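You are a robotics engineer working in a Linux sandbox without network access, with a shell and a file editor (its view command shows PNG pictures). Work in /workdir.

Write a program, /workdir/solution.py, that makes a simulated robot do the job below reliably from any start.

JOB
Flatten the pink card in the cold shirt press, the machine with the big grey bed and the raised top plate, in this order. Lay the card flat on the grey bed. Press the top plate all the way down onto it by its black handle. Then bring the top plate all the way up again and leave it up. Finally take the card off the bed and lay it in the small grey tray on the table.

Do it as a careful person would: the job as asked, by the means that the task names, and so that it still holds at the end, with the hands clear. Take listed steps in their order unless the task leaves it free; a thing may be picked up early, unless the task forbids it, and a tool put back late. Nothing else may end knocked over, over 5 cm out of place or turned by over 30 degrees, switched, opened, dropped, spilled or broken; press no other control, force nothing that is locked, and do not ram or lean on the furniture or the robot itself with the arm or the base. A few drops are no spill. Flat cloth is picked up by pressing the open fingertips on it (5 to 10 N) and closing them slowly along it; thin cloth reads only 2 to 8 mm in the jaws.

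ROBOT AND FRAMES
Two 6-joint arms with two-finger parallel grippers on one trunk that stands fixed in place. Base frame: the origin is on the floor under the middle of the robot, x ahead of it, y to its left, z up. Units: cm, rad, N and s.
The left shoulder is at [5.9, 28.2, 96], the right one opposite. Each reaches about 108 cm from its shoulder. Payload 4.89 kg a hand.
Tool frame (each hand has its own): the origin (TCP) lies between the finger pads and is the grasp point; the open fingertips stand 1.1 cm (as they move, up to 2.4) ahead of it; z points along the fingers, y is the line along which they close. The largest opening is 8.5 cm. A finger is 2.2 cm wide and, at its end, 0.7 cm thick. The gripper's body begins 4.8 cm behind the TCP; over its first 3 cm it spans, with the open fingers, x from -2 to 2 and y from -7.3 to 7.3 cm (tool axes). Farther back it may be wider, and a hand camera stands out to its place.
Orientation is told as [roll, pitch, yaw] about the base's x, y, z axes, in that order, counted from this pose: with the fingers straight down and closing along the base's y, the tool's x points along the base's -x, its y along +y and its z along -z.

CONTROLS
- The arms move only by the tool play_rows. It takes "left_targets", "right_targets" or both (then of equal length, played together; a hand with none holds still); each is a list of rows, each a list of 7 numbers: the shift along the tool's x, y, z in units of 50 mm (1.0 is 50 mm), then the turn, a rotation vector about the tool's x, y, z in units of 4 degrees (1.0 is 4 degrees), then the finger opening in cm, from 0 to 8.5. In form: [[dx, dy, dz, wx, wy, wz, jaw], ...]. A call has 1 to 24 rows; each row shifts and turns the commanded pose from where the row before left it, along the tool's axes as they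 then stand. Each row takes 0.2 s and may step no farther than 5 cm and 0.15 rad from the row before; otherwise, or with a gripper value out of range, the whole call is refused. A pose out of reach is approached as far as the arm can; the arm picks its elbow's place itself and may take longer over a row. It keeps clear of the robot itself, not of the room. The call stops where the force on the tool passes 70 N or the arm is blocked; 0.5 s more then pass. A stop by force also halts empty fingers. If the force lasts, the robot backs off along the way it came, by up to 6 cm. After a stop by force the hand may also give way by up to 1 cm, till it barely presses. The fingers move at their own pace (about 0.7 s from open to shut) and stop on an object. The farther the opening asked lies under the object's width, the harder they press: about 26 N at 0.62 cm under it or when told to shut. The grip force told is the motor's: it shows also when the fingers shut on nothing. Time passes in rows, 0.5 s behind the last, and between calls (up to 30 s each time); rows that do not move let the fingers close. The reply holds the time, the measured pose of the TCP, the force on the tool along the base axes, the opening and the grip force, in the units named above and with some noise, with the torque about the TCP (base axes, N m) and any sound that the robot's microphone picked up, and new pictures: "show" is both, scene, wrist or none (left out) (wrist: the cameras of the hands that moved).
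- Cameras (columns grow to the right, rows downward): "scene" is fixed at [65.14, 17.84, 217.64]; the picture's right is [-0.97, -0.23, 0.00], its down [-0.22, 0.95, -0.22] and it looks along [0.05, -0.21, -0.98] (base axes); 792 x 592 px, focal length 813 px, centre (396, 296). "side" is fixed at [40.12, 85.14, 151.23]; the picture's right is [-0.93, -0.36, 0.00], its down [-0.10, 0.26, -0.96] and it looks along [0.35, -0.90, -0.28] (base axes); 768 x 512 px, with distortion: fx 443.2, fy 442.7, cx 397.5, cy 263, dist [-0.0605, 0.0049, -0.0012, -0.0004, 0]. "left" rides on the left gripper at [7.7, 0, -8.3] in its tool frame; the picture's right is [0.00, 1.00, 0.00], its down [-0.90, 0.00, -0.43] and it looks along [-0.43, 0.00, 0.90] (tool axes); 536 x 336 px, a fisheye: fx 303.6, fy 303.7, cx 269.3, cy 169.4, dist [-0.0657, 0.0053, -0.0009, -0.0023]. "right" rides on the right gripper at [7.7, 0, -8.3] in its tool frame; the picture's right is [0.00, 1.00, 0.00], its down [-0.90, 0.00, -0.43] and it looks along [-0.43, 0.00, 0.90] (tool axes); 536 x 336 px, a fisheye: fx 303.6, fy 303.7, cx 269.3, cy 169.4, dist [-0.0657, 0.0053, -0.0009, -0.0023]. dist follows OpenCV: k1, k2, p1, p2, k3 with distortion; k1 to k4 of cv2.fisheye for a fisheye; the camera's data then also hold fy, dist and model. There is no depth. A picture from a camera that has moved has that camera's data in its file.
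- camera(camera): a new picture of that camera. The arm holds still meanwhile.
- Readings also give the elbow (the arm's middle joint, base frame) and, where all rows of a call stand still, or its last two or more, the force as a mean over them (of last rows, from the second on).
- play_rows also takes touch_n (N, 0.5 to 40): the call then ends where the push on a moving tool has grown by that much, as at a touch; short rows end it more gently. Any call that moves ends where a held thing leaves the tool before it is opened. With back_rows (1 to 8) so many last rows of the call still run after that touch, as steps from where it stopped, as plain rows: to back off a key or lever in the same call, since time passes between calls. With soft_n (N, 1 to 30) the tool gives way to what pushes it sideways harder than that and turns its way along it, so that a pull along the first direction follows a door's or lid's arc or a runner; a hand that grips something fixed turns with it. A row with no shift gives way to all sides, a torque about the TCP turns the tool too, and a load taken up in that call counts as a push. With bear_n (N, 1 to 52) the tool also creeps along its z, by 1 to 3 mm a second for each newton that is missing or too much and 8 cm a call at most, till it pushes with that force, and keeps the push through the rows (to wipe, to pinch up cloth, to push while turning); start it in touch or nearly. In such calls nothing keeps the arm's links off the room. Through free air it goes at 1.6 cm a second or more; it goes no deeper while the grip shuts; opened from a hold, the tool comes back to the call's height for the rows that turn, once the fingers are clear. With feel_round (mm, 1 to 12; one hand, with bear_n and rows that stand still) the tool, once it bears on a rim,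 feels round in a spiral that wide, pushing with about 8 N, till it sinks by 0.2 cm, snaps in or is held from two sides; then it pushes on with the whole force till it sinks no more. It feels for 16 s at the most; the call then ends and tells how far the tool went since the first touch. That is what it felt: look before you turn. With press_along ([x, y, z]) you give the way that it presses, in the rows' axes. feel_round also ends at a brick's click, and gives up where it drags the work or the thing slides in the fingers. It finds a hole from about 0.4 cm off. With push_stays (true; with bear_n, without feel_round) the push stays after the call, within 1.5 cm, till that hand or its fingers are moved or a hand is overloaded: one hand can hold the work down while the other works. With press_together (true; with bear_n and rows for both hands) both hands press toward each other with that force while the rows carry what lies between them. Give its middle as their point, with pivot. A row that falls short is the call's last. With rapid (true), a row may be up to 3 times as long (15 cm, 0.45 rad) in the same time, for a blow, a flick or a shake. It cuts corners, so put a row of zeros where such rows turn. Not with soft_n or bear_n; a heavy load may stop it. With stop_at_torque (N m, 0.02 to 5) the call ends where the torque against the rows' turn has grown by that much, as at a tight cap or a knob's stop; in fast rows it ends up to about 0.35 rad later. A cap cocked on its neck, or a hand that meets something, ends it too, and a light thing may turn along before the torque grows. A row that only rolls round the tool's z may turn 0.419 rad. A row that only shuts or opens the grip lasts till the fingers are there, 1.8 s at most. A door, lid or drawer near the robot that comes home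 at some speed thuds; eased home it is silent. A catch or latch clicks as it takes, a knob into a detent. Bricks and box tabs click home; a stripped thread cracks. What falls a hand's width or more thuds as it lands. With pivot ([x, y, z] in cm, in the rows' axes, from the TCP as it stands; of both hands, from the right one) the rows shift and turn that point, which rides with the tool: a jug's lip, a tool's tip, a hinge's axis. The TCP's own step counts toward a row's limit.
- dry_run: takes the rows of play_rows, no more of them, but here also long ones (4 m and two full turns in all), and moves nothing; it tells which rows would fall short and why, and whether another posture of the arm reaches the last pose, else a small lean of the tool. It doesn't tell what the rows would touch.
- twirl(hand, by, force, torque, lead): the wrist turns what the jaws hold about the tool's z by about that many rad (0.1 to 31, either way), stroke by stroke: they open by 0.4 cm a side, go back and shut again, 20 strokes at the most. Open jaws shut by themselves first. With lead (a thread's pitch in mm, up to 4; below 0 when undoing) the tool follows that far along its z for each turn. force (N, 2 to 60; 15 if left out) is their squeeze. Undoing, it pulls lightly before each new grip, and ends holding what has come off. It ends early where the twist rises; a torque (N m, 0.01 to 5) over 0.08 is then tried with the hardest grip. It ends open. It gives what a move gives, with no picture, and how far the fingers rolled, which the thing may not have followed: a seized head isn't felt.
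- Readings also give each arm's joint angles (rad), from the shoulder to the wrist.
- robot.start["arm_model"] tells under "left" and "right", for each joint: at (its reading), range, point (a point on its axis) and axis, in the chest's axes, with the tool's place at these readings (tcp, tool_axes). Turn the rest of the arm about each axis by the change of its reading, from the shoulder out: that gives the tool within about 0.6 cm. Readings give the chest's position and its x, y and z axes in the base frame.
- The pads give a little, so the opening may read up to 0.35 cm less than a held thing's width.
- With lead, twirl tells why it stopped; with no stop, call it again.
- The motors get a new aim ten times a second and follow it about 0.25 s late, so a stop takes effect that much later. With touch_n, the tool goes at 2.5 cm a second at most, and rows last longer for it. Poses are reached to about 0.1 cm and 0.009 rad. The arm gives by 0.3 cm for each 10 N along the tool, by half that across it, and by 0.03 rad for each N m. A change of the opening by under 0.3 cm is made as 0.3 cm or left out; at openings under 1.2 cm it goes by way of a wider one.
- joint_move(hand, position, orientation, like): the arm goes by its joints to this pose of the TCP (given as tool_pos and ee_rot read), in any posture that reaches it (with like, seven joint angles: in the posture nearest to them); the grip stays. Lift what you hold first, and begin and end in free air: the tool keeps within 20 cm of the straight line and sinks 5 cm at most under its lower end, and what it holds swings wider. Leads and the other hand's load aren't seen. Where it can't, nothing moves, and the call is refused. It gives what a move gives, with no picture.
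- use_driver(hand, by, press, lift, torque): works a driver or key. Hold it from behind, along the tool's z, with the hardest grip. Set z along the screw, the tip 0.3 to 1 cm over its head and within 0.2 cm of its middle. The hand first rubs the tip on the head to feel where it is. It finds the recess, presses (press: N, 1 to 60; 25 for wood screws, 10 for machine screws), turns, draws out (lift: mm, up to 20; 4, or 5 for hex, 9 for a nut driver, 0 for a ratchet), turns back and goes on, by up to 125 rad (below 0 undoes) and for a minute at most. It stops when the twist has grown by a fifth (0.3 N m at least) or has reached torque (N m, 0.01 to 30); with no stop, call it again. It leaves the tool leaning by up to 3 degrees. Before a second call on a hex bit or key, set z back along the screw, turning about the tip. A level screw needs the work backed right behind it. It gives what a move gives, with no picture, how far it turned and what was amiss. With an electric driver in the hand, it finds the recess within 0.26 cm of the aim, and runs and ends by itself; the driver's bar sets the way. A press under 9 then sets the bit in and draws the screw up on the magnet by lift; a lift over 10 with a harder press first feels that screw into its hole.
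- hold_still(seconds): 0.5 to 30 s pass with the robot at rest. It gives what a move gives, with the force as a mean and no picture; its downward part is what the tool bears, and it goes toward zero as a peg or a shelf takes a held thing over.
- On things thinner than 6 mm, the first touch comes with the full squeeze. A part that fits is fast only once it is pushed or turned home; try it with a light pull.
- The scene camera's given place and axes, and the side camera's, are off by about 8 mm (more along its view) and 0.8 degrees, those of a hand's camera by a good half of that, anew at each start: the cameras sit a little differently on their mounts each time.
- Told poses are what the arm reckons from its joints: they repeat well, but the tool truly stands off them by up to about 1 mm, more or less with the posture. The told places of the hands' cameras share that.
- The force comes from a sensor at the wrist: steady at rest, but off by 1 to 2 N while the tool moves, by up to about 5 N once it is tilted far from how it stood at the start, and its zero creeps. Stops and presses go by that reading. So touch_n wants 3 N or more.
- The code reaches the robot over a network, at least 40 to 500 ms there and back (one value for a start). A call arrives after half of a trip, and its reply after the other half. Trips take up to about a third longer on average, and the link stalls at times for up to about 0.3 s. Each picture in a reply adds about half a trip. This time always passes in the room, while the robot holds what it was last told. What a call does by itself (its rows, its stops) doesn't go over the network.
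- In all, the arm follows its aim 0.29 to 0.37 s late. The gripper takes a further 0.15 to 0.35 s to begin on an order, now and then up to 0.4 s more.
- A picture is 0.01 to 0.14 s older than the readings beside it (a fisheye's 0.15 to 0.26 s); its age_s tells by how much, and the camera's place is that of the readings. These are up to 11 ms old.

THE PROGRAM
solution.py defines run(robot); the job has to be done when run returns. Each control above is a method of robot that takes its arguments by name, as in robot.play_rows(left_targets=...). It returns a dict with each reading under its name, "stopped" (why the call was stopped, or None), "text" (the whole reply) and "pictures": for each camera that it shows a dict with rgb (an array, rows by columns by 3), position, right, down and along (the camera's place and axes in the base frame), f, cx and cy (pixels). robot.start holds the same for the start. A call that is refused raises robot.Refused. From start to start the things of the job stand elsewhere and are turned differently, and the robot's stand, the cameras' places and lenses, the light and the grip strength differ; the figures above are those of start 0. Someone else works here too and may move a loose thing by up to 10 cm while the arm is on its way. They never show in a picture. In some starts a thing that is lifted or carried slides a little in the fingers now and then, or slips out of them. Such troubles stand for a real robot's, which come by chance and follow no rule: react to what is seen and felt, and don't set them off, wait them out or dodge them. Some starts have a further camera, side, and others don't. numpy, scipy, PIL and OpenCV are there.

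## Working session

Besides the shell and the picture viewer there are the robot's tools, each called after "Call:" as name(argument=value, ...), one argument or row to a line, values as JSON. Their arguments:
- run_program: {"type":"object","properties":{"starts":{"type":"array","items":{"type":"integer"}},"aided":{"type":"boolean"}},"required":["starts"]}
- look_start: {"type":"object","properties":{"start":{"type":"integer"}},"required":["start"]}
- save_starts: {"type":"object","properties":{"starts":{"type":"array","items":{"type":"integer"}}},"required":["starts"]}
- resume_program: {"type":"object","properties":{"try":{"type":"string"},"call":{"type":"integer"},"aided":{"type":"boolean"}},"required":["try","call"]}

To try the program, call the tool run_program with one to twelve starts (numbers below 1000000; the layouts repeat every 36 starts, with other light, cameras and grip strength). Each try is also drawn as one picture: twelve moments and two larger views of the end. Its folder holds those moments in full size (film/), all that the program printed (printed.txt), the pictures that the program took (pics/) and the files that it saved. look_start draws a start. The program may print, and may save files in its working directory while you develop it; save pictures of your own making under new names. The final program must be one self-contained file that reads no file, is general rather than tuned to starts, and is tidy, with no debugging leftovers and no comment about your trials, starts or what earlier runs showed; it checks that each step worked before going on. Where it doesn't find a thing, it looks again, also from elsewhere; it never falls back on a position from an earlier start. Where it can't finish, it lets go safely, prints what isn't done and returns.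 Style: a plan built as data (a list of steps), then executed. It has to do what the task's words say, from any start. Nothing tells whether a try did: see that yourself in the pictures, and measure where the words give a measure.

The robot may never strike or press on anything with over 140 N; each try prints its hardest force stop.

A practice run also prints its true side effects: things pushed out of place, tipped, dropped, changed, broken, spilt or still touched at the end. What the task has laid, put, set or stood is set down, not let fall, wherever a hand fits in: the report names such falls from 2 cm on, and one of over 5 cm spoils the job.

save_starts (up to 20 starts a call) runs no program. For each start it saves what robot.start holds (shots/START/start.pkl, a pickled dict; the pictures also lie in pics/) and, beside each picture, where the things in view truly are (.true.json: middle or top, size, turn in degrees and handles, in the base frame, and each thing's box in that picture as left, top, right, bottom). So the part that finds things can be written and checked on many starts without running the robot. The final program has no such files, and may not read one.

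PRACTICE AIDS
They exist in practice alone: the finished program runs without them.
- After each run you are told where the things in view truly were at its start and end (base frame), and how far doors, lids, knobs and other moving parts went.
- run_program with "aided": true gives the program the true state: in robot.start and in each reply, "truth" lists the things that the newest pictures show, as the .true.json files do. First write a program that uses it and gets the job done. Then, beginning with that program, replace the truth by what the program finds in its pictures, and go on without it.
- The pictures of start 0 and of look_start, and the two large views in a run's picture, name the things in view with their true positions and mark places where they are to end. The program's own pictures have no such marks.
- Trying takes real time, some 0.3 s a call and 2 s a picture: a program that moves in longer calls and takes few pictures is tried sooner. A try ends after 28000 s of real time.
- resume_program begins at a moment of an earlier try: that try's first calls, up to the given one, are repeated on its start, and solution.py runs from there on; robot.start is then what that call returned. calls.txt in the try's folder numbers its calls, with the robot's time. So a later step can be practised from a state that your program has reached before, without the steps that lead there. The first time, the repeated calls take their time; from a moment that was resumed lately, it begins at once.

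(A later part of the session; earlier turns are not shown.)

```bash
cd /workdir; ls; ls dev runs; cat dev/a_vision.py
```

```text
dev
pics
runs
shots
solution.py
start0
dev:
a_vision.py
cam.py
clear.py
col.py
exp1.py
exp2.py
exp3.py
exp4.py
exp5.py
exp6.py
exp7.py
h1.py
h2.py
k2.py
kin.py
lib0.py
lib1.py
m1.png
m2.png
mont.py
show.py
summ.py
t1.py
t2.py
t3.py

runs:
003_start2
004_start0
005_start2
006_start2
007_start6
008_start6
009_start0
009_start1
009_start10
009_start11
009_start19
009_start22
009_start3
009_start4
009_start5
009_start7
009_start8
009_start9
010_start10
010_start19
010_start22
010_start5
010_start8
010_start9
"""Flatten the pink card in the cold shirt press, then lay it in the grey tray.

The left hand looks, slides the card until it juts over an edge, and works the
press's handle. The right hand takes the card by its faces, carries it, and helps
to lift the handle out of its catch. Every place comes from the cameras or from
touch. Lengths are in cm, angles in degrees, forces in N; a pose is a 4 x 4 matrix.
"""
from collections import namedtuple

import cv2
import numpy as np
from numpy.linalg import inv, norm
from scipy.ndimage import gaussian_filter1d
from scipy.optimize import least_squares
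from scipy.spatial.transform import Rotation

# Sizes of the things. Depth runs away from the robot, width across it.
CARD_DEPTH, CARD_WIDTH, CARD_THICK = 7.6, 12.7, 0.24
TRAY_DEPTH, TRAY_WIDTH, TRAY_HEIGHT, TRAY_WALL, TRAY_FLOOR = 9.0, 15.0, 2.0, 0.4, 0.3
BED_WIDTH, BED_THICK, BED_RISE = 36.0, 2.0, 9.0
HINGE_BACK, HINGE_UP = 40.5, 6.0                # from the middle of the bed's front edge
HANDLE_OUT, HANDLE_UP, HANDLE_HALF = 45.45, 5.0, 8.0  # from the hinge, with the plate shut
HANDLE_RADIUS = 1.1


class Setback(Exception):
    """Something did not go as planned; the step may be tried again."""


# ---------------------------------------------------------------- geometry

def frame(x=0.0, y=0.0, z=0.0, yaw=0.0, pitch=0.0, roll=0.0):
    pose = np.eye(4)
    pose[:3, :3] = Rotation.from_euler("xyz", [roll, pitch, yaw], degrees=True).as_matrix()
    pose[:3, 3] = x, y, z
    return pose


def apply(pose, points):
    return np.asarray(points) @ pose[:3, :3].T + pose[:3, 3]


def offset(base, pose):
    """Where a rectangle lies on a base: x, y, z and its turn, between -90 and 90."""
    local = inv(base) @ pose
    yaw = np.degrees(np.arctan2(local[1, 0], local[0, 0]))
    return (*local[:3, 3], (yaw + 90) % 180 - 90)


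def tilt(pose):
    return np.degrees(np.arccos(np.clip(pose[2, 2], -1, 1)))


# ---------------------------------------------------------------- perception

class View:
    """A picture and the pose of its camera, corrected by the error of its mount."""

    def __init__(self, picture, mount=np.eye(4)):
        self.lens = picture
        self.told = np.eye(4)
        self.told[:3] = np.array([picture[k] for k in ("right", "down", "along", "position")]).T
        self.pose = self.told @ mount
        smooth = cv2.GaussianBlur(picture["rgb"].astype(np.float32), (0, 0), 0.8)
        self.image = np.log(smooth + 4)

    def colours(self, points):
        """Log colours at a 2-D array of points; NaN where they are out of sight."""
        lens = self.lens
        x, y, z = np.moveaxis(apply(inv(self.pose), points), -1, 0)
        off_axis = np.hypot(x, y) + 1e-9
        angle = np.arctan2(off_axis, z)
        if lens.get("model") == "fisheye":
            bend = np.polyval([*lens["dist"][::-1], 1], angle ** 2)
            x, y = x / off_axis * angle * bend, y / off_axis * angle * bend
        else:
            k1, k2, p1, p2, k3 = lens.get("dist", [0] * 5)
            x, y = x / np.maximum(z, 1), y / np.maximum(z, 1)
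            r2 = x * x + y * y
            bend = np.polyval([k3, k2, k1, 1], r2)
            x, y = (x * bend + 2 * p1 * x * y + p2 * (r2 + 2 * x * x),
                    y * bend + 2 * p2 * x * y + p1 * (r2 + 2 * y * y))
        column = np.where(angle < 1.1, lens["f"] * x + lens["cx"], -9)
        row = np.clip(lens.get("fy", lens["f"]) * y + lens["cy"], -9, 9999)
        return cv2.remap(self.image, column.astype(np.float32), row.astype(np.float32),
                         cv2.INTER_LINEAR, borderValue=(np.nan,) * 3)


def ramp(value, low, high):
    return np.clip((value - low) / (high - low), 0, 1)


def hues(colours):
    return colours[..., 0] - colours[..., 1], colours[..., 2] - colours[..., 1]


def pink(colours):
    red, blue = hues(colours)
    return (ramp(red + blue, 0, 0.45) * ramp(red, 1.1, 0.85) * ramp(blue, 0.45, 0.3)
            * ramp(blue, -0.4, -0.25) * ramp(colours[..., 0], 4.0, 4.4))


def wooden(colours):
    red, blue = hues(colours)
    return ramp(red - 2 * blue, 0.25, 1.1)


def not_wooden(colours):
    return 1 - wooden(colours)


def pale_grey(colours):
    red, blue = hues(colours)
    return ramp(np.hypot(red - 0.08, blue + 0.11), 0.33, 0.08) * ramp(colours[..., 1], 3.6, 5.0)


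class Shape:
    """The outline of a slab's top face, and the colour that tells it from what is round it."""

    def __init__(self, corners, height, colour, yaws, contrast):
        points, normals = [], []
        for start, end in zip(corners, corners[1:]):
            start, end = np.array([*start, 0.0]), np.array([*end, 0.0])
            length = norm(end - start)
            along = (end - start) / length
            for distance in np.linspace(0.6, length - 0.6, int(length * 2)):
                points.append(start + distance * along)
                normals.append([along[1], -along[0], 0])
        self.points, self.normals = np.array(points), np.array(normals)
        self.height, self.colour, self.yaws, self.contrast = height, colour, yaws, contrast


def rectangle(depth, width):
    x, y = depth / 2, width / 2
    return [(-x, -y), (x, -y), (x, y), (-x, y), (-x, -y)]


CARD = Shape(rectangle(CARD_DEPTH, CARD_WIDTH), CARD_THICK, pink, range(-90, 90, 5), 0.4)
TRAY = Shape(rectangle(TRAY_DEPTH, TRAY_WIDTH), TRAY_HEIGHT, not_wooden, range(-90, 90, 5), 0.3)
TABLE = Shape([(0, 25), (0, -25)], 0, wooden, range(-20, 21, 2), 0.12)
BED = Shape([(14, BED_WIDTH / 2), (0, BED_WIDTH / 2), (0, -BED_WIDTH / 2), (14, -BED_WIDTH / 2)],
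            BED_THICK, pale_grey, range(-20, 21, 2), 0.3)

# How far a fit may move a pose: x, y, z, yaw, pitch, roll.
ON_PLANE = np.array([3, 3, 1e-3, 10, 1e-3, 1e-3])
ANY_HEIGHT = np.array([3, 3, 3, 10, 1e-3, 1e-3])
ANY_TILT = np.array([3, 3, 3, 10, 10, 10])
MOUNT_ERROR = np.array([0.5, 0.5, 0.5, 0.6, 0.6, 0.6])


def plane_grid(base, xs, ys):
    x, y = np.meshgrid(xs, ys, indexing="ij")
    return apply(base, np.stack([x, y, np.zeros_like(x)], -1))


def spot_card(views, heights):
    """The point within reach where several views agree on a pink patch, or None."""
    xs, ys = np.arange(30.0, 110), np.arange(-60.0, 60)
    best, spot = 0.4 * min(len(views), 2), None
    for z in heights:
        grid = plane_grid(frame(z=z), xs, ys)
        seen = sum(np.nan_to_num(pink(view.colours(grid))) for view in views)
        patch = cv2.GaussianBlur(seen, (0, 0), 2.5) - cv2.GaussianBlur(seen, (0, 0), 8)
        if patch.max() > best:
            best, spot = patch.max(), frame(*grid.reshape(-1, 3)[patch.argmax()])
    return spot


def search(views, shape, base, x_range, y_range):
    """The best match of an outline in the plane of base: its contrast and its pose."""
    cell = 0.4
    half = int((norm(shape.points, axis=1).max() + 3) / cell)
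    xs, ys = (np.arange(low - half * cell, high + half * cell, cell)
              for low, high in (x_range, y_range))
    layers = np.array([shape.colour(view.colours(plane_grid(base, xs, ys))) for view in views])
    seen = np.isfinite(layers).sum(0)
    image = np.where(seen, np.nansum(layers, 0) / np.maximum(seen, 1), 0.5).astype(np.float32)
    band = np.array([0.4, 0.8, 1.2, 1.6, 2.0])
    best, pose = -np.inf, None
    for yaw in shape.yaws:
        kernel = np.zeros((2 * half + 1,) * 2, np.float32)
        for sign in (-1, 1):
            points = shape.points[:, None] - sign * band[:, None] * shape.normals[:, None]
            index = np.rint(apply(frame(yaw=yaw), points.reshape(-1, 3)) / cell).astype(int) + half
            np.add.at(kernel, (index[:, 0], index[:, 1]), sign / len(index))
        score = cv2.matchTemplate(image, kernel, cv2.TM_CCORR)
        if score.max() > best:
            i, j = np.unravel_index(score.argmax(), score.shape)
            best, pose = score.max(), base @ frame(xs[i + half], ys[j + half], yaw=yaw)
    return best, pose


def edge_rays(view, shape, pose, reach):
    """Outline points near which the view shows an edge, their normals, and the rays to it."""
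    eye = apply(inv(pose), view.pose[:3, 3])
    facing = ((eye - shape.points) * shape.normals).sum(1) > 0
    points = shape.points - np.outer(facing, [0, 0, shape.height])
    pitch = norm(eye) / view.lens["f"] / 3
    margin = 9
    count = int(reach / pitch) + margin
    shifts = pitch * np.arange(-count, count + 1)
    samples = apply(pose, points[:, None] + shifts[:, None] * shape.normals[:, None])
    colours = view.colours(samples)
    visible = np.isfinite(colours).all((1, 2))
    colours = np.nan_to_num(colours)
    profile = shape.colour(colours)
    peak = gaussian_filter1d(profile, 4, axis=1, order=1)[:, margin:-margin].argmin(1) + margin
    each = np.arange(len(points))
    drop = profile[each, peak - margin] - profile[each, peak + margin]
    keep = visible & (drop > shape.contrast)
    # The edge lies where the inner colour has half given way to the outer one.
    window = np.exp(colours[each[:, None], peak[:, None] + np.arange(-margin, margin + 1)])
    window -= window[:, -1:]
    inner = (window * window[:, :1]).sum(2) / ((window[:, :1] ** 2).sum(2) + 1)
    shift = shifts[peak] + pitch * (np.clip(inner, 0, 1).sum(1) - margin - 0.5)
    rays = apply(inv(view.pose) @ pose, points + shift[:, None] * shape.normals)
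    return points[keep], shape.normals[keep], rays[keep]


def edge_misses(camera, pose, points, normals, rays):
    """How far outside the outline the rays pass."""
    local = inv(pose) @ camera
    eye, rays = local[:3, 3], rays @ local[:3, :3].T
    hits = eye + rays * ((points[:, 2] - eye[2]) / rays[:, 2])[:, None]
    return ((hits - points) * normals).sum(1)


def fit(views, shape, pose, freedom, calibrate=False):
    """Fit an outline to the edges in the views: its pose, and the share that is matched.

    With calibrate, the views' common camera mount is corrected as well.
    """
    spread = np.r_[freedom, MOUNT_ERROR] if calibrate else freedom
    change = np.zeros(len(spread))

    def cameras(values):
        return [view.told @ frame(*values[6:]) if calibrate else view.pose for view in views]

    def misses(values):
        return np.concatenate([edge_misses(camera, pose @ frame(*values[:6]), *edge)
                               for camera, edge in zip(cameras(values), edges)])

    for reach in (1.2, 0.6, 0.3):
        edges = [edge_rays(view, shape, pose @ frame(*change[:6]), reach) for view in views]
        change = least_squares(lambda values: np.r_[misses(values), 0.1 * values / spread], change,
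                               x_scale=spread, loss="cauchy", f_scale=reach / 4).x
        for view, camera in zip(views, cameras(change)):
            view.pose = camera
    matched = (abs(misses(change)) < 0.12).sum() / len(shape.points) / len(views)
    return pose @ frame(*change[:6]), matched


def find(views, shape, base, x_range, y_range, freedom=ON_PLANE, share=0.5):
    """The pose of a shape near the plane of base, or None if it is not clearly there."""
    contrast, pose = search(views, shape, base, x_range, y_range)
    if contrast < shape.contrast:
        return None
    pose, matched = fit(views, shape, pose, freedom)
    return pose if matched >= share else None


def plate_angle(view, hinge):
    """The plate's angle, from where its dark handle shows; None if it does not."""
    bar = [(-HANDLE_OUT, y, HANDLE_UP) for y in np.linspace(-5, 7, 25)]
    best, found = 0.3, None
    for angle in np.arange(30, 70, 0.1):
        middle = apply(hinge @ frame(pitch=angle), bar)
        across = np.cross(hinge[:3, 1], middle[0] - view.pose[:3, 3])
        shifts = np.outer([-1.6, -1.2, -0.3, 0, 0.3, 1.2, 1.6], across / norm(across))
        light = view.colours(middle + shifts[:, None])[..., 1].mean(1)
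        darkness = min(light[:2].mean(), light[5:].mean()) - light[2:5].mean()
        if darkness > best:
            best, found = darkness, angle
    return found
```

```bash
cd /workdir; cat dev/lib1.py; echo ------; cat dev/exp6.py
```

```text
import numpy as np, cv2, pickle
from scipy.spatial.transform import Rotation as Rot
np.set_printoptions(precision=2, suppress=True, linewidth=200)
def T(p=(0,0,0),yaw=0,pitch=0,roll=0):
    M=np.eye(4); M[:3,:3]=Rot.from_euler('xyz',[roll,pitch,yaw],degrees=True).as_matrix(); M[:3,3]=p; return M
DOWN=np.diag([-1.,1,-1,1])
def level(pitch,side): return T(pitch=pitch-90)@T(yaw=-90*side)@DOWN
LOG=[]; TRUTH={}; HANDS=[]; N=[0]
def take(r):
    N[0]+=1
    for h in HANDS: h.read(r)
    for t in r.get('truth') or []: TRUTH[t['name']+('/top' if 'top' in t else '')]=t
class Hand:
    def __init__(s,robot,name):
        s.robot,s.name=robot,name; s.read(robot.start); s.aim=s.pose.copy(); s.jaw=8.5; HANDS.append(s)
    def read(s,r):
        if s.name+'_tool_pos' not in r: return
        s.pose=np.eye(4); s.pose[:3,:3]=Rot.from_euler('xyz',r[s.name+'_ee_rot']).as_matrix()@DOWN[:3,:3]; s.pose[:3,3]=r[s.name+'_tool_pos']
        s.force=np.array(r.get(s.name+'_mean force',r[s.name+'_wrist_force'])); s.gap=r[s.name+'_finger_gap']; s.grip=r[s.name+'_gripper_force']; s.q=r[s.name+'_joint angles']
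    def move(s,*poses,step=3,turn=0.12,jaw=None,rest=0,tag='',**kw):
        if jaw is not None: s.jaw=jaw
        path=[s.aim]
        for g in poses:
            a=path[-1]; rv=Rot.from_matrix(a[:3,:3].T@g[:3,:3]).as_rotvec()
            n=max(1,int(np.ceil(max(np.linalg.norm(g[:3,3]-a[:3,3])/step,np.linalg.norm(rv)/turn))))
            for k in np.arange(1,n+1)/n:
                M=np.eye(4); M[:3,:3]=a[:3,:3]@Rot.from_rotvec(rv*k).as_matrix(); M[:3,3]=a[:3,3]+k*(g[:3,3]-a[:3,3]); path.append(M)
        path+=[path[-1]]*rest
        rows=[]
        for a,g in zip(path,path[1:]):
            D=np.linalg.inv(a)@g; rows.append([float(v) for v in (*D[:3,3]/5,*Rot.from_matrix(D[:3,:3]).as_rotvec(degrees=True)/4,s.jaw)])
        for i in range(0,len(rows),24):
            r=s.robot.play_rows(**{s.name+'_targets':rows[i:i+24]},**kw); take(r)
            s.aim=path[min(i+24,len(rows))].copy()
            if 'bear_n' in kw: s.aim[2,3]=s.pose[2,3]-0.03*kw['bear_n']
            extra=[l for l in r['text'].split('\n') if not l.startswith(('time','left_','right_','chest','stopped')) and 'joints allow' not in l]
            if extra: log('     |',extra)
            if r['stopped']:
                if 'touch_n' in kw and 'changed by as much' in r['stopped']:
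                    d=path[-1][:3,3]-path[0][:3,3]; d/=np.linalg.norm(d); s.aim[:3,3]+=d*(d@(s.pose[:3,3]-s.aim[:3,3]))
                else: s.aim=s.pose.copy()
                break
        e=np.linalg.inv(s.aim)@s.pose
        if s.gap<0.1 or s.gap>2.5 or s.gap<1.8:
            if np.linalg.norm(e[:3,3])>0.6 or np.degrees(Rot.from_matrix(e[:3,:3]).magnitude())>2: log('!!! OFF',e[:3,3])
        st=r['stopped'] or ''
        log(f"#{N[0]} {tag:9s} t={r['time']:.1f} {s.name[0]} p={s.pose[:3,3]} e={s.pose[:3,3]-s.aim[:3,3]} re={np.degrees(Rot.from_matrix(e[:3,:3]).magnitude()):.2f} F={s.force} gap={s.gap} g={s.grip} {'touch' if 'changed by as much' in st else st}")
        return r['stopped']
def run(robot):
    try: job(robot)
    except SystemExit as e: print('ABORT',e)
    finally: pickle.dump(LOG,open('views.pkl','wb'))

LOGF=open('log.txt','w')
def log(*a): print(*a,file=LOGF,flush=True)
------
import numpy as np, cv2, pickle
from scipy.spatial.transform import Rotation as Rot
np.set_printoptions(precision=2, suppress=True, linewidth=200)
def T(p=(0,0,0),yaw=0,pitch=0,roll=0):
    M=np.eye(4); M[:3,:3]=Rot.from_euler('xyz',[roll,pitch,yaw],degrees=True).as_matrix(); M[:3,3]=p; return M
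DOWN=np.diag([-1.,1,-1,1])
def level(pitch,side): return T(pitch=pitch-90)@T(yaw=-90*side)@DOWN
LOG=[]; TRUTH={}; HANDS=[]; N=[0]
def take(r):
    N[0]+=1
    for h in HANDS: h.read(r)
    for t in r.get('truth') or []: TRUTH[t['name']+('/top' if 'top' in t else '')]=t
class Hand:
    def __init__(s,robot,name):
        s.robot,s.name=robot,name; s.read(robot.start); s.aim=s.pose.copy(); s.jaw=8.5; HANDS.append(s)
    def read(s,r):
        if s.name+'_tool_pos' not in r: return
        s.pose=np.eye(4); s.pose[:3,:3]=Rot.from_euler('xyz',r[s.name+'_ee_rot']).as_matrix()@DOWN[:3,:3]; s.pose[:3,3]=r[s.name+'_tool_pos']
        s.force=np.array(r.get(s.name+'_mean force',r[s.name+'_wrist_force'])); s.gap=r[s.name+'_finger_gap']; s.grip=r[s.name+'_gripper_force']; s.q=r[s.name+'_joint angles']
    def move(s,*poses,step=3,turn=0.12,jaw=None,rest=0,tag='',**kw):
        if jaw is not None: s.jaw=jaw
        path=[s.aim]
        for g in poses:
            a=path[-1]; rv=Rot.from_matrix(a[:3,:3].T@g[:3,:3]).as_rotvec()
            n=max(1,int(np.ceil(max(np.linalg.norm(g[:3,3]-a[:3,3])/step,np.linalg.norm(rv)/turn))))
            for k in np.arange(1,n+1)/n:
                M=np.eye(4); M[:3,:3]=a[:3,:3]@Rot.from_rotvec(rv*k).as_matrix(); M[:3,3]=a[:3,3]+k*(g[:3,3]-a[:3,3]); path.append(M)
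        path+=[path[-1]]*rest
        rows=[]
        for a,g in zip(path,path[1:]):
            D=np.linalg.inv(a)@g; rows.append([float(v) for v in (*D[:3,3]/5,*Rot.from_matrix(D[:3,:3]).as_rotvec(degrees=True)/4,s.jaw)])
        for i in range(0,len(rows),24):
            r=s.robot.play_rows(**{s.name+'_targets':rows[i:i+24]},**kw); take(r)
            s.aim=path[min(i+24,len(rows))].copy()
            if 'bear_n' in kw: s.aim[2,3]=s.pose[2,3]-0.03*kw['bear_n']
            extra=[l for l in r['text'].split('\n') if not l.startswith(('time','left_','right_','chest','stopped')) and 'joints allow' not in l]
            if extra: print('     |',extra)
            if r['stopped']:
                if 'touch_n' in kw and 'changed by as much' in r['stopped']:
                    d=path[-1][:3,3]-path[0][:3,3]; d/=np.linalg.norm(d); s.aim[:3,3]+=d*(d@(s.pose[:3,3]-s.aim[:3,3]))
                else: s.aim=s.pose.copy()
                break
        e=np.linalg.inv(s.aim)@s.pose
        if s.gap<0.1 or s.gap>2.5 or s.gap<1.8:
            if np.linalg.norm(e[:3,3])>0.6 or np.degrees(Rot.from_matrix(e[:3,:3]).magnitude())>2: print('!!! OFF',e[:3,3])
        st=r['stopped'] or ''
        print(f"#{N[0]} {tag:9s} t={r['time']:.1f} {s.name[0]} p={s.pose[:3,3]} e={s.pose[:3,3]-s.aim[:3,3]} re={np.degrees(Rot.from_matrix(e[:3,:3]).magnitude()):.2f} F={s.force} gap={s.gap} g={s.grip} {'touch' if 'changed by as much' in st else st}")
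        return r['stopped']
def run(robot):
    try: job(robot)
    except SystemExit as e: print('ABORT',e)
    finally: pickle.dump(LOG,open('views.pkl','wb'))
def job(robot):
    L,R=Hand(robot,'left'),Hand(robot,'right'); take(robot.start); N[0]=0
    def look(tag,c='left'):
        r=robot.camera(camera=c); take(r); k=TRUTH['tape log card']; t=TRUTH['blank badge tray']
        LOG.append(dict(tag=tag,cam=c,pic=r['pictures'][c],truth=dict(TRUTH),left=L.pose.copy(),right=R.pose.copy(),lgap=L.gap,rgap=R.gap))
        print(f"#{N[0]} look {tag} card",k['centre'],k['yaw'],k['tilt'],'tray',t['centre'],t['yaw'],'platen',TRUTH['shirt press platen']['now'])
    def card():
        k=TRUTH['tape log card']; return np.array(k['centre']),(k['yaw']+180)%180-90
    bed=np.array(TRUTH['shirt press bed/top']['top'])-[17,0,0]; table=bed-[14,0,9]
    c,yaw=card()
    P=T((48,-30,112))@level(20,-1)
    r=robot.joint_move(hand='right',position=[48,-30,112],orientation=[float(v) for v in Rot.from_matrix(P[:3,:3]@DOWN[:3,:3]).as_euler('xyz')],like=[-0.07,-0.41,0,2.12,-0.22,-1.5,1.55]); take(r); R.aim=R.pose.copy()
    PARK=T((48,-30,104))@level(20,-1)
    R.move(PARK,tag='park',jaw=3)
    L.move(T(c+[3,0,30])@DOWN,tag='survey'); look('survey0')
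    L.move(T(c+[2,2,16],yaw=-85)@DOWN); look('survey1')
    L.move(T(c+[-4,0,14],pitch=-25)@DOWN); look('survey2')
    L.move(T(c+[2,-2,16],yaw=85)@DOWN); look('survey3')
    L.move(T(c+[-2,0,14])@DOWN); look('survey4')
    L.move(T(bed+[-2,6,22],yaw=-90)@DOWN); L.move(T(bed+[4,6,22],yaw=-90)@DOWN); look('bed0')
    L.move(T(bed+[4,-6,22],yaw=90)@DOWN); look('bed1')
    c,yaw=card()
    L.move(T(bed+[-8,0,22])@DOWN); L.move(T(c+[-2,0,14])@DOWN); look('survey5')
    def to_edge(top,drag):
        c,yaw=card()
        if drag:
            x=min(max(c[0],top[0]+3),top[0]+9)
            L.move(T((x,c[1],top[2]+8))@DOWN,jaw=3); L.move(T((x,c[1],top[2]+4.2))@DOWN,tag='hover'); look('hover_drag')
            c2,_=card()
            if np.linalg.norm(c2-c)>0.5:
                print('!!! MOVED',c,c2); L.move(T((x,c[1],top[2]+14))@DOWN); L.move(T(c2+[-2,0,14])@DOWN); look('again'); return to_edge(top,drag)
            L.move(T((x,c[1],top[2]+1))@DOWN,step=0.4,touch_n=3,tag='touch')
            L.move(rest=3,bear_n=6)
            L.move(T((top[0]+4.8-c[0],top[1]+1-c[1],0))@L.aim,step=0.7,bear_n=6,tag='drag')
            L.move(T((0,0,2))@L.aim); L.move(T((0,0,4))@L.aim,jaw=8.5,rest=2); look('dragged'); c,yaw=card()
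        sgn=1 if yaw<0 else -1
        if abs(yaw)<8: sgn=-1
        g=yaw+90*sgn
        L.move(T(c+[0,0,6],yaw=g)@DOWN,jaw=8.5); L.move(T(c+[0,0,2.8],yaw=g)@DOWN,tag='hover'); look('hover_cage')
        L.move(T(c+[0,0,0],yaw=g)@DOWN,step=0.4,touch_n=3,tag='touch')
        L.move(rest=2,bear_n=4)
        p=L.aim[:3,3]
        if abs(yaw)>3: L.move(T(p,yaw=90*sgn-np.sign(yaw)*16)@DOWN,turn=0.08,bear_n=4,tag='cage'); p=L.aim[:3,3]
        L.move(T(p,yaw=90*sgn)@DOWN,T((top[0]+1.1-0.45,p[1],p[2]),yaw=90*sgn)@DOWN,step=0.4,turn=0.08,bear_n=4,tag='push')
        L.move(T((0.4,0,0))@L.aim,T((0.4,0,3))@L.aim,step=1,tag='up')
        L.move(T((top[0]+4,p[1]+4*-sgn,top[2]+18),yaw=90*sgn)@DOWN); look('at_edge')
        L.move(T((top[0]+5,p[1]+7,top[2]+24),yaw=-90)@DOWN)
    def pick(top):
        c,yaw=card(); H=level(0,-1)
        R.move(T((min(top[0]-10,50),c[1]-6,top[2]+8))@level(10,-1),T((top[0]-7,c[1],top[2]+0.15))@H,jaw=3,tag='pregrip'); look('pregrip')
        c,yaw=card()
        R.move(T((top[0]-2.85,c[1],top[2]+0.15))@H,step=0.6,touch_n=5,tag='in')
        R.move(jaw=0,rest=1,tag='close'); look('gripped')
        if R.gap<0.1: raise SystemExit('empty')
        return np.linalg.inv(R.pose)@T(c,yaw=yaw)
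    def tilted(far,p=25): return T(far,pitch=p)@T((-3.8,0,0.12))
    to_edge(table,True)
    held=pick(table); inv=np.linalg.inv
    c,_=card()
    if R.move(T((0,0,1.5))@R.aim,tilted((table[0]+8,c[1],table[2]+2))@inv(held),tilted((table[0]+10,c[1],bed[2]+2))@inv(held),step=2,tag='lift'): look('lost'); look('lost','scene'); return
    look('lifted')
    L.move(T(bed+[2,11,22],yaw=-90)@DOWN)
    if R.move(tilted(bed+[12,0,1.5])@inv(held),step=2,tag='carry'): look('lost'); look('lost','scene'); return
    look('over_bed')
    R.move(tilted(bed+[12,0,-1])@inv(held),step=0.3,touch_n=3,tag='down'); look('down_bed')
    R.move(jaw=1.4,rest=1,tag='open')
    R.move(R.aim@T((0,0,-3.5)),step=0.5,tag='out')
    R.move(R.aim@T((0,0,-12)),PARK,tag='park')
    L.move(T(bed+[5,4,16],yaw=-90)@DOWN); look('on_bed')
    L.move(T(bed+[5,0,16])@DOWN); look('on_bed2')
    pl=TRUTH['shirt press platen']; piv=np.array(pl['pivot']); h0=np.array(pl['handles'][0])+[0,4,0]
    H=level(12,1); S=T(h0+[-19,-2,7])@level(20,1)
    L.move(T(bed+[-10,4,28],yaw=-90,roll=0)@DOWN,S,jaw=6,tag='standoff'); look('handle0')
    L.move(T(h0)@H@T((0,0,-7))); look('handle1')
    L.move(T(h0)@H,step=0.8,touch_n=6,tag='in'); F0=L.force
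    L.move(jaw=0,rest=1,tag='close'); look('handle2')
    def at(a): return T((T(piv,pitch=a-55)@np.r_[h0-piv,1])[:3])@H
    def arc(a,b,tag,n=1):
        s=L.move(*[at(x) for x in np.linspace(a,b,n+1)[1:]],rest=2,tag=tag)
        d=L.pose[:3,3]-piv; ang=np.arctan2(d[2],-d[0]); F=L.force-F0
        print('       angle %.2f radius %.2f Ft %.1f Fr %.1f'%(np.degrees(ang)-61.25+55,np.hypot(d[0],d[2]),F[0]*np.sin(ang)+F[2]*np.cos(ang),-F[0]*np.cos(ang)+F[2]*np.sin(ang))); return s
    arc(55,28,'arc',13); arc(28,2,'arc',13)
    for a in (0.3,-0.6): arc(a,a,'arc%.1f'%a)
    look('shut')
    arc(-0.6,3,'arc',6); arc(3,28,'arc',13); arc(28,53,'arc',13)
    for a in (54.5,55.3,55.8,56.3,56.8): arc(a,a,'arc%.1f'%a)
    L.move(jaw=6,rest=1,tag='open'); L.move(L.aim@T((0,0,-7))); look('handle3'); L.move(S); look('handle4')
    L.move(T(bed+[-10,4,28],yaw=-90)@DOWN,T(bed+[5,4,16],yaw=-90)@DOWN,jaw=8.5); look('on_bed3')
    to_edge(bed,False)
    held=pick(bed)
    t=np.array(TRUTH['blank badge tray/top']['top'])
    L.move(T((t[0],t[1]+6,t[2]+26),yaw=-90)@DOWN); look('tray0')
    t=np.array(TRUTH['blank badge tray/top']['top']); c,_=card()
    if R.move(T((0,0,1.5))@R.aim,T((-8,0,1.5))@R.aim,tilted((bed[0]-3,c[1],table[2]+4.5))@inv(held),tilted(t+[0.6,0,3.2],30)@inv(held),step=2,tag='carry'): look('lost'); look('lost','scene'); return
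    L.move(T((t[0],t[1]+4,t[2]+20),yaw=-90)@DOWN); look('over_tray')
    t=np.array(TRUTH['blank badge tray/top']['top']); k=TRUTH['tape log card']
    dy=np.array(k['centre'])-(R.pose@held)[:3,3]; print('slid',dy)
    R.move(tilted(t+[3.3,0,2.5],30)@inv(held),tilted(t+[3.3,0,0.5],30)@inv(held),tilted(t+[4.05,0,0.4],30)@inv(held),step=0.6,tag='into')
    look('into_tray')
    R.move(tilted(t+[4.05,0,-0.6],30)@inv(held),step=0.2,touch_n=3,tag='down'); look('down_tray')
    R.move(jaw=1.4,rest=1,tag='open'); look('open_tray')
    R.move(R.aim@T((0,0,-3.5)),step=0.5,tag='out')
    R.move(R.aim@T((0,0,-12)),PARK,tag='park'); look('in_tray'); look('end','scene')
```

```bash
cd /workdir; tail -n +57 dev/exp7.py; echo -----; cat dev/clear.py; echo ----; cat dev/kin.py; echo ----; cat dev/t2.py; echo ---; cat dev/t3.py; echo; cat dev/show.py dev/mont.py
```

```text
def job(robot):
    L,R=Hand(robot,'left'),Hand(robot,'right'); take(robot.start); N[0]=0
    bed=np.array(TRUTH['shirt press bed/top']['top'])-[17,0,0]
    def look(tag,c='left'):
        r=robot.camera(camera=c); take(r)
        LOG.append(dict(tag=tag,cam=c,pic=r['pictures'][c],truth=dict(TRUTH),left=L.pose.copy(),right=R.pose.copy(),lgap=L.gap,rgap=R.gap))
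    R.move(T((-6,-8,0))@R.aim)
    piv=bed+[40.5,0,6]; h0=bed+[18.5,4,46.1]
    H=level(12,1); S=T(h0+[-19,-2,7])@level(20,1)
    L.move(T((50,20,140))@level(45,1),S,jaw=6,tag='standoff'); look('handle0')
    L.move(T(h0)@H@T((0,0,-7)),T(h0)@H,tag='in',rest=2); F0=L.force
    L.move(jaw=0,rest=1,tag='close'); g=L.grip
    def at(a): return T((T(piv,pitch=a-55)@np.r_[h0-piv,1])[:3])@H
    L.move(*[at(x) for x in np.linspace(55,2,27)[1:]],at(-0.6),rest=2)
    L.move(at(0.2),jaw=8.5,rest=4)
    up=np.sign(H[2,1])
    K=T((0,up*3.15,1.0))
    L.move(at(-0.3)@K,rest=2); F0=L.force
    out=[]
    for a in [1,2,2.6]+list(np.arange(2.9,6.6,0.25)):
        s=L.move(at(a)@K,step=0.25,rest=3); F=L.force-F0; b=(L.pose@np.linalg.inv(K))[:3,3]-piv
        out.append((round(a,2),round(float(np.linalg.norm(F)),1),round(float(F[0]),0),round(np.degrees(np.arctan2(b[2],-b[0]))-6.25,1),L.gap))
        if s: print(s[:70]); break
        if len(out)>2 and out[-1][1]<out[-2][1]-3: break
    print('g',g,*out[-3:])
    look('hooked')
-----
import sys; sys.path.insert(0,'/workdir/dev')
import numpy as np
from kin import fk,ik,AM
from scipy.spatial.transform import Rotation as Rot
np.set_printoptions(precision=2,suppress=True,linewidth=200)
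def T(p=(0,0,0),yaw=0,pitch=0,roll=0):
    M=np.eye(4); M[:3,:3]=Rot.from_euler('xyz',[roll,pitch,yaw],degrees=True).as_matrix(); M[:3,3]=p; return M
DOWN=np.diag([-1.,1,-1,1])
def level(pitch,side): return T(pitch=pitch-90)@T(yaw=-90*side)@DOWN
QR=np.array([-0.079,-0.417,0,2.121,-0.218,-1.494,1.546]); QL=np.array(AM['left']['at'],float)
def solve(h,P,q):
    p0,Ra,_=fk(h,q); rv=Rot.from_matrix(P[:3,:3]@Ra.T).as_rotvec(); w=0
    for s in np.linspace(0,1,6)[1:]:
        q,e=ik(h,p0+(P[:3,3]-p0)*s,Rot.from_rotvec(rv*s).as_matrix()@Ra,q); w=max(w,e)
    return q,w
def cloud(h,q):
    p,R,pts=fk(h,q); cam=p+R@[7.7,0,-8.3]
    segs=dict(fore=(pts[3],pts[4]),w1=(pts[4],pts[5]),w2=(pts[5],p-R[:,2]*34.2),grip=(p-R[:,2]*34.2,p-R[:,2]*6),fing=(p-R[:,2]*6,p),cam=(cam,cam))
    # the second wrist axis meets the tool's axis
    c=p+R[:,2]*((pts[5]-p)@R[:,2]); segs['w2']=(pts[5],c); segs['grip']=(c,p-R[:,2]*6)
    return {k:np.linspace(a,b,25) for k,(a,b) in segs.items()}
def gap(ql,qr,n=3):
    A,B=cloud('left',ql),cloud('right',qr)
    return sorted((round(float(np.linalg.norm(a[:,None]-b[None],axis=2).min()),1),i,j) for i,a in A.items() for j,b in B.items())[:n]
if __name__=='__main__':
    ql,_=solve('left',T((63,-4,112.3),yaw=-90)@DOWN,QL); qr,_=solve('right',T((58.6,4.4,94.1))@level(28,-1),QR); print(gap(ql,qr)); print({k:(v[0],v[-1]) for k,v in cloud('right',qr).items()})
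    ql,_=solve('left',T((60.8,8,110),yaw=-90)@DOWN,QL); qr,_=solve('right',T((57.4,0.4,91.3))@level(25,-1)@T(pitch=16),QR); print(gap(ql,qr))
    ql,_=solve('left',T((63,-6,106.3),yaw=-90)@DOWN,QL); qr,_=solve('right',T((60,-9.7,91))@level(30,-1),QR); print('ok case',gap(ql,qr))
    for by in (-1,9):
      for a in (0,15,25):
        ql,e1=solve('left',T((65,by+5.5,106))@level(12,1)@T(pitch=-a),QL); qr,e2=solve('right',T((66,by-5.5,109))@level(12,-1)@T(pitch=-a),QR); print(by,a,round(e1,2),round(e2,2),gap(ql,qr,4),fk('left',ql)[1][:,2],fk('right',qr)[1][:,2])
----
import pickle,numpy as np
from scipy.spatial.transform import Rotation as Rot
from scipy.optimize import least_squares
d=pickle.load(open('/workdir/shots/0/start.pkl','rb'))
AM=d['arm_model']; CH=np.array([0,0,96.])
R0=np.diag([-1.,1,-1])
def fk(h,q):
    m=AM[h]; R=np.eye(3); t=np.zeros(3); pts=[]
    for i in range(7):
        p=np.array(m['point'][i]); a=np.array(m['axis'][i],float)
        pts.append(R@p+t+CH)
        if not a.any(): continue
        Ri=Rot.from_rotvec(a/np.linalg.norm(a)*(q[i]-m['at'][i])).as_matrix()
        t=R@(p-Ri@p)+t; R=R@Ri
    return R@np.array(m['tcp'])+t+CH, R@np.array(m['tool_axes']).T, np.array(pts)
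def ik(h,p,R,q0=None):
    m=AM[h]; q0=np.array(m['at'] if q0 is None else q0,float)
    idx=[0,1,3,4,5,6]
    def f(x):
        q=q0.copy(); q[idx]=x
        pp,RR,_=fk(h,q)
        return np.r_[pp-p,30*Rot.from_matrix(RR@R.T).as_rotvec()]
    lo=np.array(m['range'])[idx,0];hi=np.array(m['range'])[idx,1]
    r=least_squares(f,np.clip(q0[idx],lo+1e-6,hi-1e-6),bounds=(lo,hi))
    q=q0.copy(); q[idx]=r.x
    return q,np.linalg.norm(r.fun)
def path(h,poses,q=None,verbose=True):
    q=np.array(AM[h]['at']) if q is None else q
    for name,p,R in poses:
        p0,Ra,_=fk(h,q); rv=Rot.from_matrix(R@Ra.T).as_rotvec(); worst=0
        for s in np.linspace(0,1,12)[1:]:
            q,e=ik(h,p0+(np.array(p)-p0)*s,Rot.from_rotvec(rv*s).as_matrix()@Ra,q); worst=max(worst,e)
        pts=fk(h,q)[2]
        if verbose: print(f'{name:12s}',np.round(q[[0,1,3,4,5,6]],2),'err %.2f/%.2f'%(e,worst),'elbow',pts[3].round(0),'w1',pts[4].round(0),'w2',pts[6].round(0))
    return q
def Rz(a): return Rot.from_euler('z',a,degrees=True).as_matrix()
def Ry(a): return Rot.from_euler('y',a,degrees=True).as_matrix()
def Rx(a): return Rot.from_euler('x',a,degrees=True).as_matrix()
def level(pitch=0,yaw=0,side=1):
    # side=+1: camera on +y side
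    return Rz(yaw)@Ry(-90+pitch)@Rz(-90*side)@R0
if __name__=='__main__':
  for side in (1,-1):
   for bx,by in ((87,-1),(87,9),(92,9),(92,-1)):
    print('side',side,bx,by, level(0,0,side)[:,0].round(2))
    o=np.array([bx-87,by,0])
    path('left',[('above',o+[62,0,100],R0),('card',o+[60,0,88],R0),('back',o+[48,0,105],R0),('turn',o+[48,0,100],level(45,0,side)),('grip0',o+[48,0,86],level(0,0,side)),('grip',o+[53,0,86],level(0,0,side)),
      ('bed',o+[67.5,0,95],level(0,0,side)),('pre',o+[70,0,135],level(0,0,side)),('handle',o+[88,3,141],level(0,0,side)),('handle10',o+[88,3,141],level(10,0,side)),('closed',o+[65,3,106],level(10,0,side)),('bedV',o+[80,0,97],Ry(-20)@R0),('bed',o+[67.5,0,95],level(0,0,side)),('tray',o+[60,-19,90],level(30,0,side))])
----
import sys,glob,time; sys.path.insert(0,'dev')
from a_vision import *
from show import views as vw
np.set_printoptions(precision=2,suppress=True,linewidth=200)
def tc(v):
    k=v['truth']['tape log card']; return frame(k['centre'][0],k['centre'][1],k['centre'][2]+0.14,yaw=k['yaw']+90)
for r in sorted(glob.glob('runs/009*'))+['runs/008_start6']:
    V=vw(r[5:]); by={}
    for v in V: by.setdefault(v['tag'],v)
    t0=time.time()
    c=tc(by['survey0']); ov=View(by['survey0']['pic'])
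    g=frame(c[0,3]+1,c[1,3]-1,c[2,3]+2)
    s,p=search([ov],CARD,g,(-14,14),(-14,14)); p,m=fit([ov],CARD,p,ANY_HEIGHT)
    vs=[View(by['survey%d'%i]['pic']) for i in range(5)]
    p2,m2=fit(vs,CARD,p,ANY_HEIGHT,True); mount=inv(vs[0].told)@vs[0].pose
    ov=vs[0]; top=frame(p2[0,3],p2[1,3],p2[2,3]-CARD_THICK)
    s3,tb=search([vs[1],vs[3]],TABLE,top,(-20,0),(0,0.5)); tb,m3=fit([vs[1],vs[3]],TABLE,tb,ON_PLANE)
    s4,bd=search([ov],BED,tb@frame(z=9),(5,30),(-25,25)); bd,m4=fit([ov],BED,bd,ON_PLANE)
    s5,tr=search([ov],TRAY,tb@frame(z=2),(3,25),(-40,40)); tr,m5=fit([ov],TRAY,tr,ON_PLANE)
    b=np.array(by['survey0']['truth']['shirt press bed/top']['top'])-[17,0,0]; y=np.array(by['survey0']['truth']['blank badge tray/top']['top'])+[0,0,1.7]
    A=np.array
    print(r[9:],'%.2f'%s,A(offset(c,p)),'%.2f'%m,'cal',A(offset(c,p2)),'%.2f'%m2,'tb %.2f %.2f'%(s3,m3),A(offset(frame(*b-[14,0,9]),tb))[[0,3]],'bed %.2f %.2f'%(s4,m4),A(offset(frame(*b),bd))[[0,1,3]],'tray %.2f %.2f'%(s5,m5),A(offset(frame(*y),tr))[[0,1,3]],'%.1fs'%(time.time()-t0))
---
import sys,glob,time; sys.path.insert(0,'dev')
from a_vision import *
from show import views as vw
np.set_printoptions(precision=2,suppress=True,linewidth=200)
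A=np.array
def tc(v):
    k=v['truth']['tape log card']; return frame(k['centre'][0],k['centre'][1],k['centre'][2]+0.14,yaw=k['yaw']+90)
out={}
for r in sorted(glob.glob('runs/009*'))+['runs/008_start6']:
    V=vw(r[5:]); by={}
    for v in V: by.setdefault(v['tag'],v)
    c=tc(by['survey0'])
    vs=[View(by['survey%d'%i]['pic']) for i in range(5)]
    p2,m2=fit(vs,CARD,c,ANY_HEIGHT,True); mount=inv(vs[0].told)@vs[0].pose
    b=frame(*A(by['survey0']['truth']['shirt press bed/top']['top'])-[17,0,0])
    for v in V:
        w=View(v['pic'],mount); t=v['tag']; y=frame(*A(v['truth']['blank badge tray/top']['top'])+[0,0,1.7])
        def rec(name,shape,true,base,xr,yr,fr=ON_PLANE):
            s,p=search([w],shape,base,xr,yr); p,m=fit([w],shape,p,fr); out.setdefault((t,name),[]).append([s,m,*offset(true,p),tilt(inv(true)@p)])
        if t in('bed0','on_bed'): rec('bed',BED,b,b,(-5,5),(-8,8)); rec('bedz',BED,b,b,(-5,5),(-8,8),ANY_HEIGHT)
        if t=='bed0': tb=b@frame(-14,0,-9); rec('table',TABLE,tb,tb,(-8,8),(0,0.5))
        if t in('tray0','over_tray','in_tray') and r[9:] in('start3','start6','start11'): rec('tray',TRAY,y,y,(-8,10),(-12,12))
        if t in('hover_drag','hover_cage','on_bed','at_edge','in_tray') and r[9:] in('start3','start6','start11','start9'):
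            c=tc(v); rec('card',CARD,c,frame(*c[:3,3]),(-12,12),(-12,12));rec('card6',CARD,c,frame(*c[:3,3]),(-12,12),(-12,12),ANY_TILT)
        if t=='over_tray' and r[9:] in('start3','start6','start11'):
            k=v['truth']['tape log card']; c=frame(*k['centre'],pitch=k['tilt'])@frame(z=0.12)
            rec('held',CARD,c,c,(-4,4),(-6,6))
for k,a in out.items():
    a=A(a); print(k,len(a),'min s,m',a[:,:2].min(0),'lo',a[:,2:].min(0),'hi',a[:,2:].max(0))

import sys,pickle,cv2
sys.path.insert(0,'/workdir/dev')
from mont import mont
def views(run): return pickle.load(open(f'/workdir/runs/{run}/views.pkl','rb'))
if __name__=='__main__':
    out,cols,w=sys.argv[1],int(sys.argv[2]),int(sys.argv[3]); ims=[]
    for spec in sys.argv[4:]:
        run,tags=spec.split(':')
        for v in views(run):
            if v['tag'] in tags.split(','):
                im=v['pic']['rgb'][...,::-1].copy(); cv2.putText(im,run[-7:]+' '+v['tag'],(4,14),0,0.5,(0,255,255),1); ims.append(im)
    mont(ims,out,cols,w)
import sys,cv2,numpy as np
def mont(files,out,cols=3,w=640):
    ims=[]
    for f in files:
        im=cv2.imread(f) if isinstance(f,str) else f
        h=int(round(im.shape[0]*w/im.shape[1]))
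        im=cv2.resize(im,(w,h),interpolation=cv2.INTER_AREA if w<im.shape[1] else cv2.INTER_CUBIC)
        if isinstance(f,str): cv2.putText(im,f[-32:],(4,14),0,0.45,(0,255,255),1)
        ims.append(im)
    H=max(i.shape[0] for i in ims)
    rows=(len(ims)+cols-1)//cols
    M=np.zeros((rows*H,cols*w,3),np.uint8)
    for k,i in enumerate(ims): M[k//cols*H:k//cols*H+i.shape[0],k%cols*w:k%cols*w+w]=i
    cv2.imwrite(out,M)
if __name__=='__main__':
    mont(sys.argv[4:],sys.argv[1],int(sys.argv[2]),int(sys.argv[3]))
```

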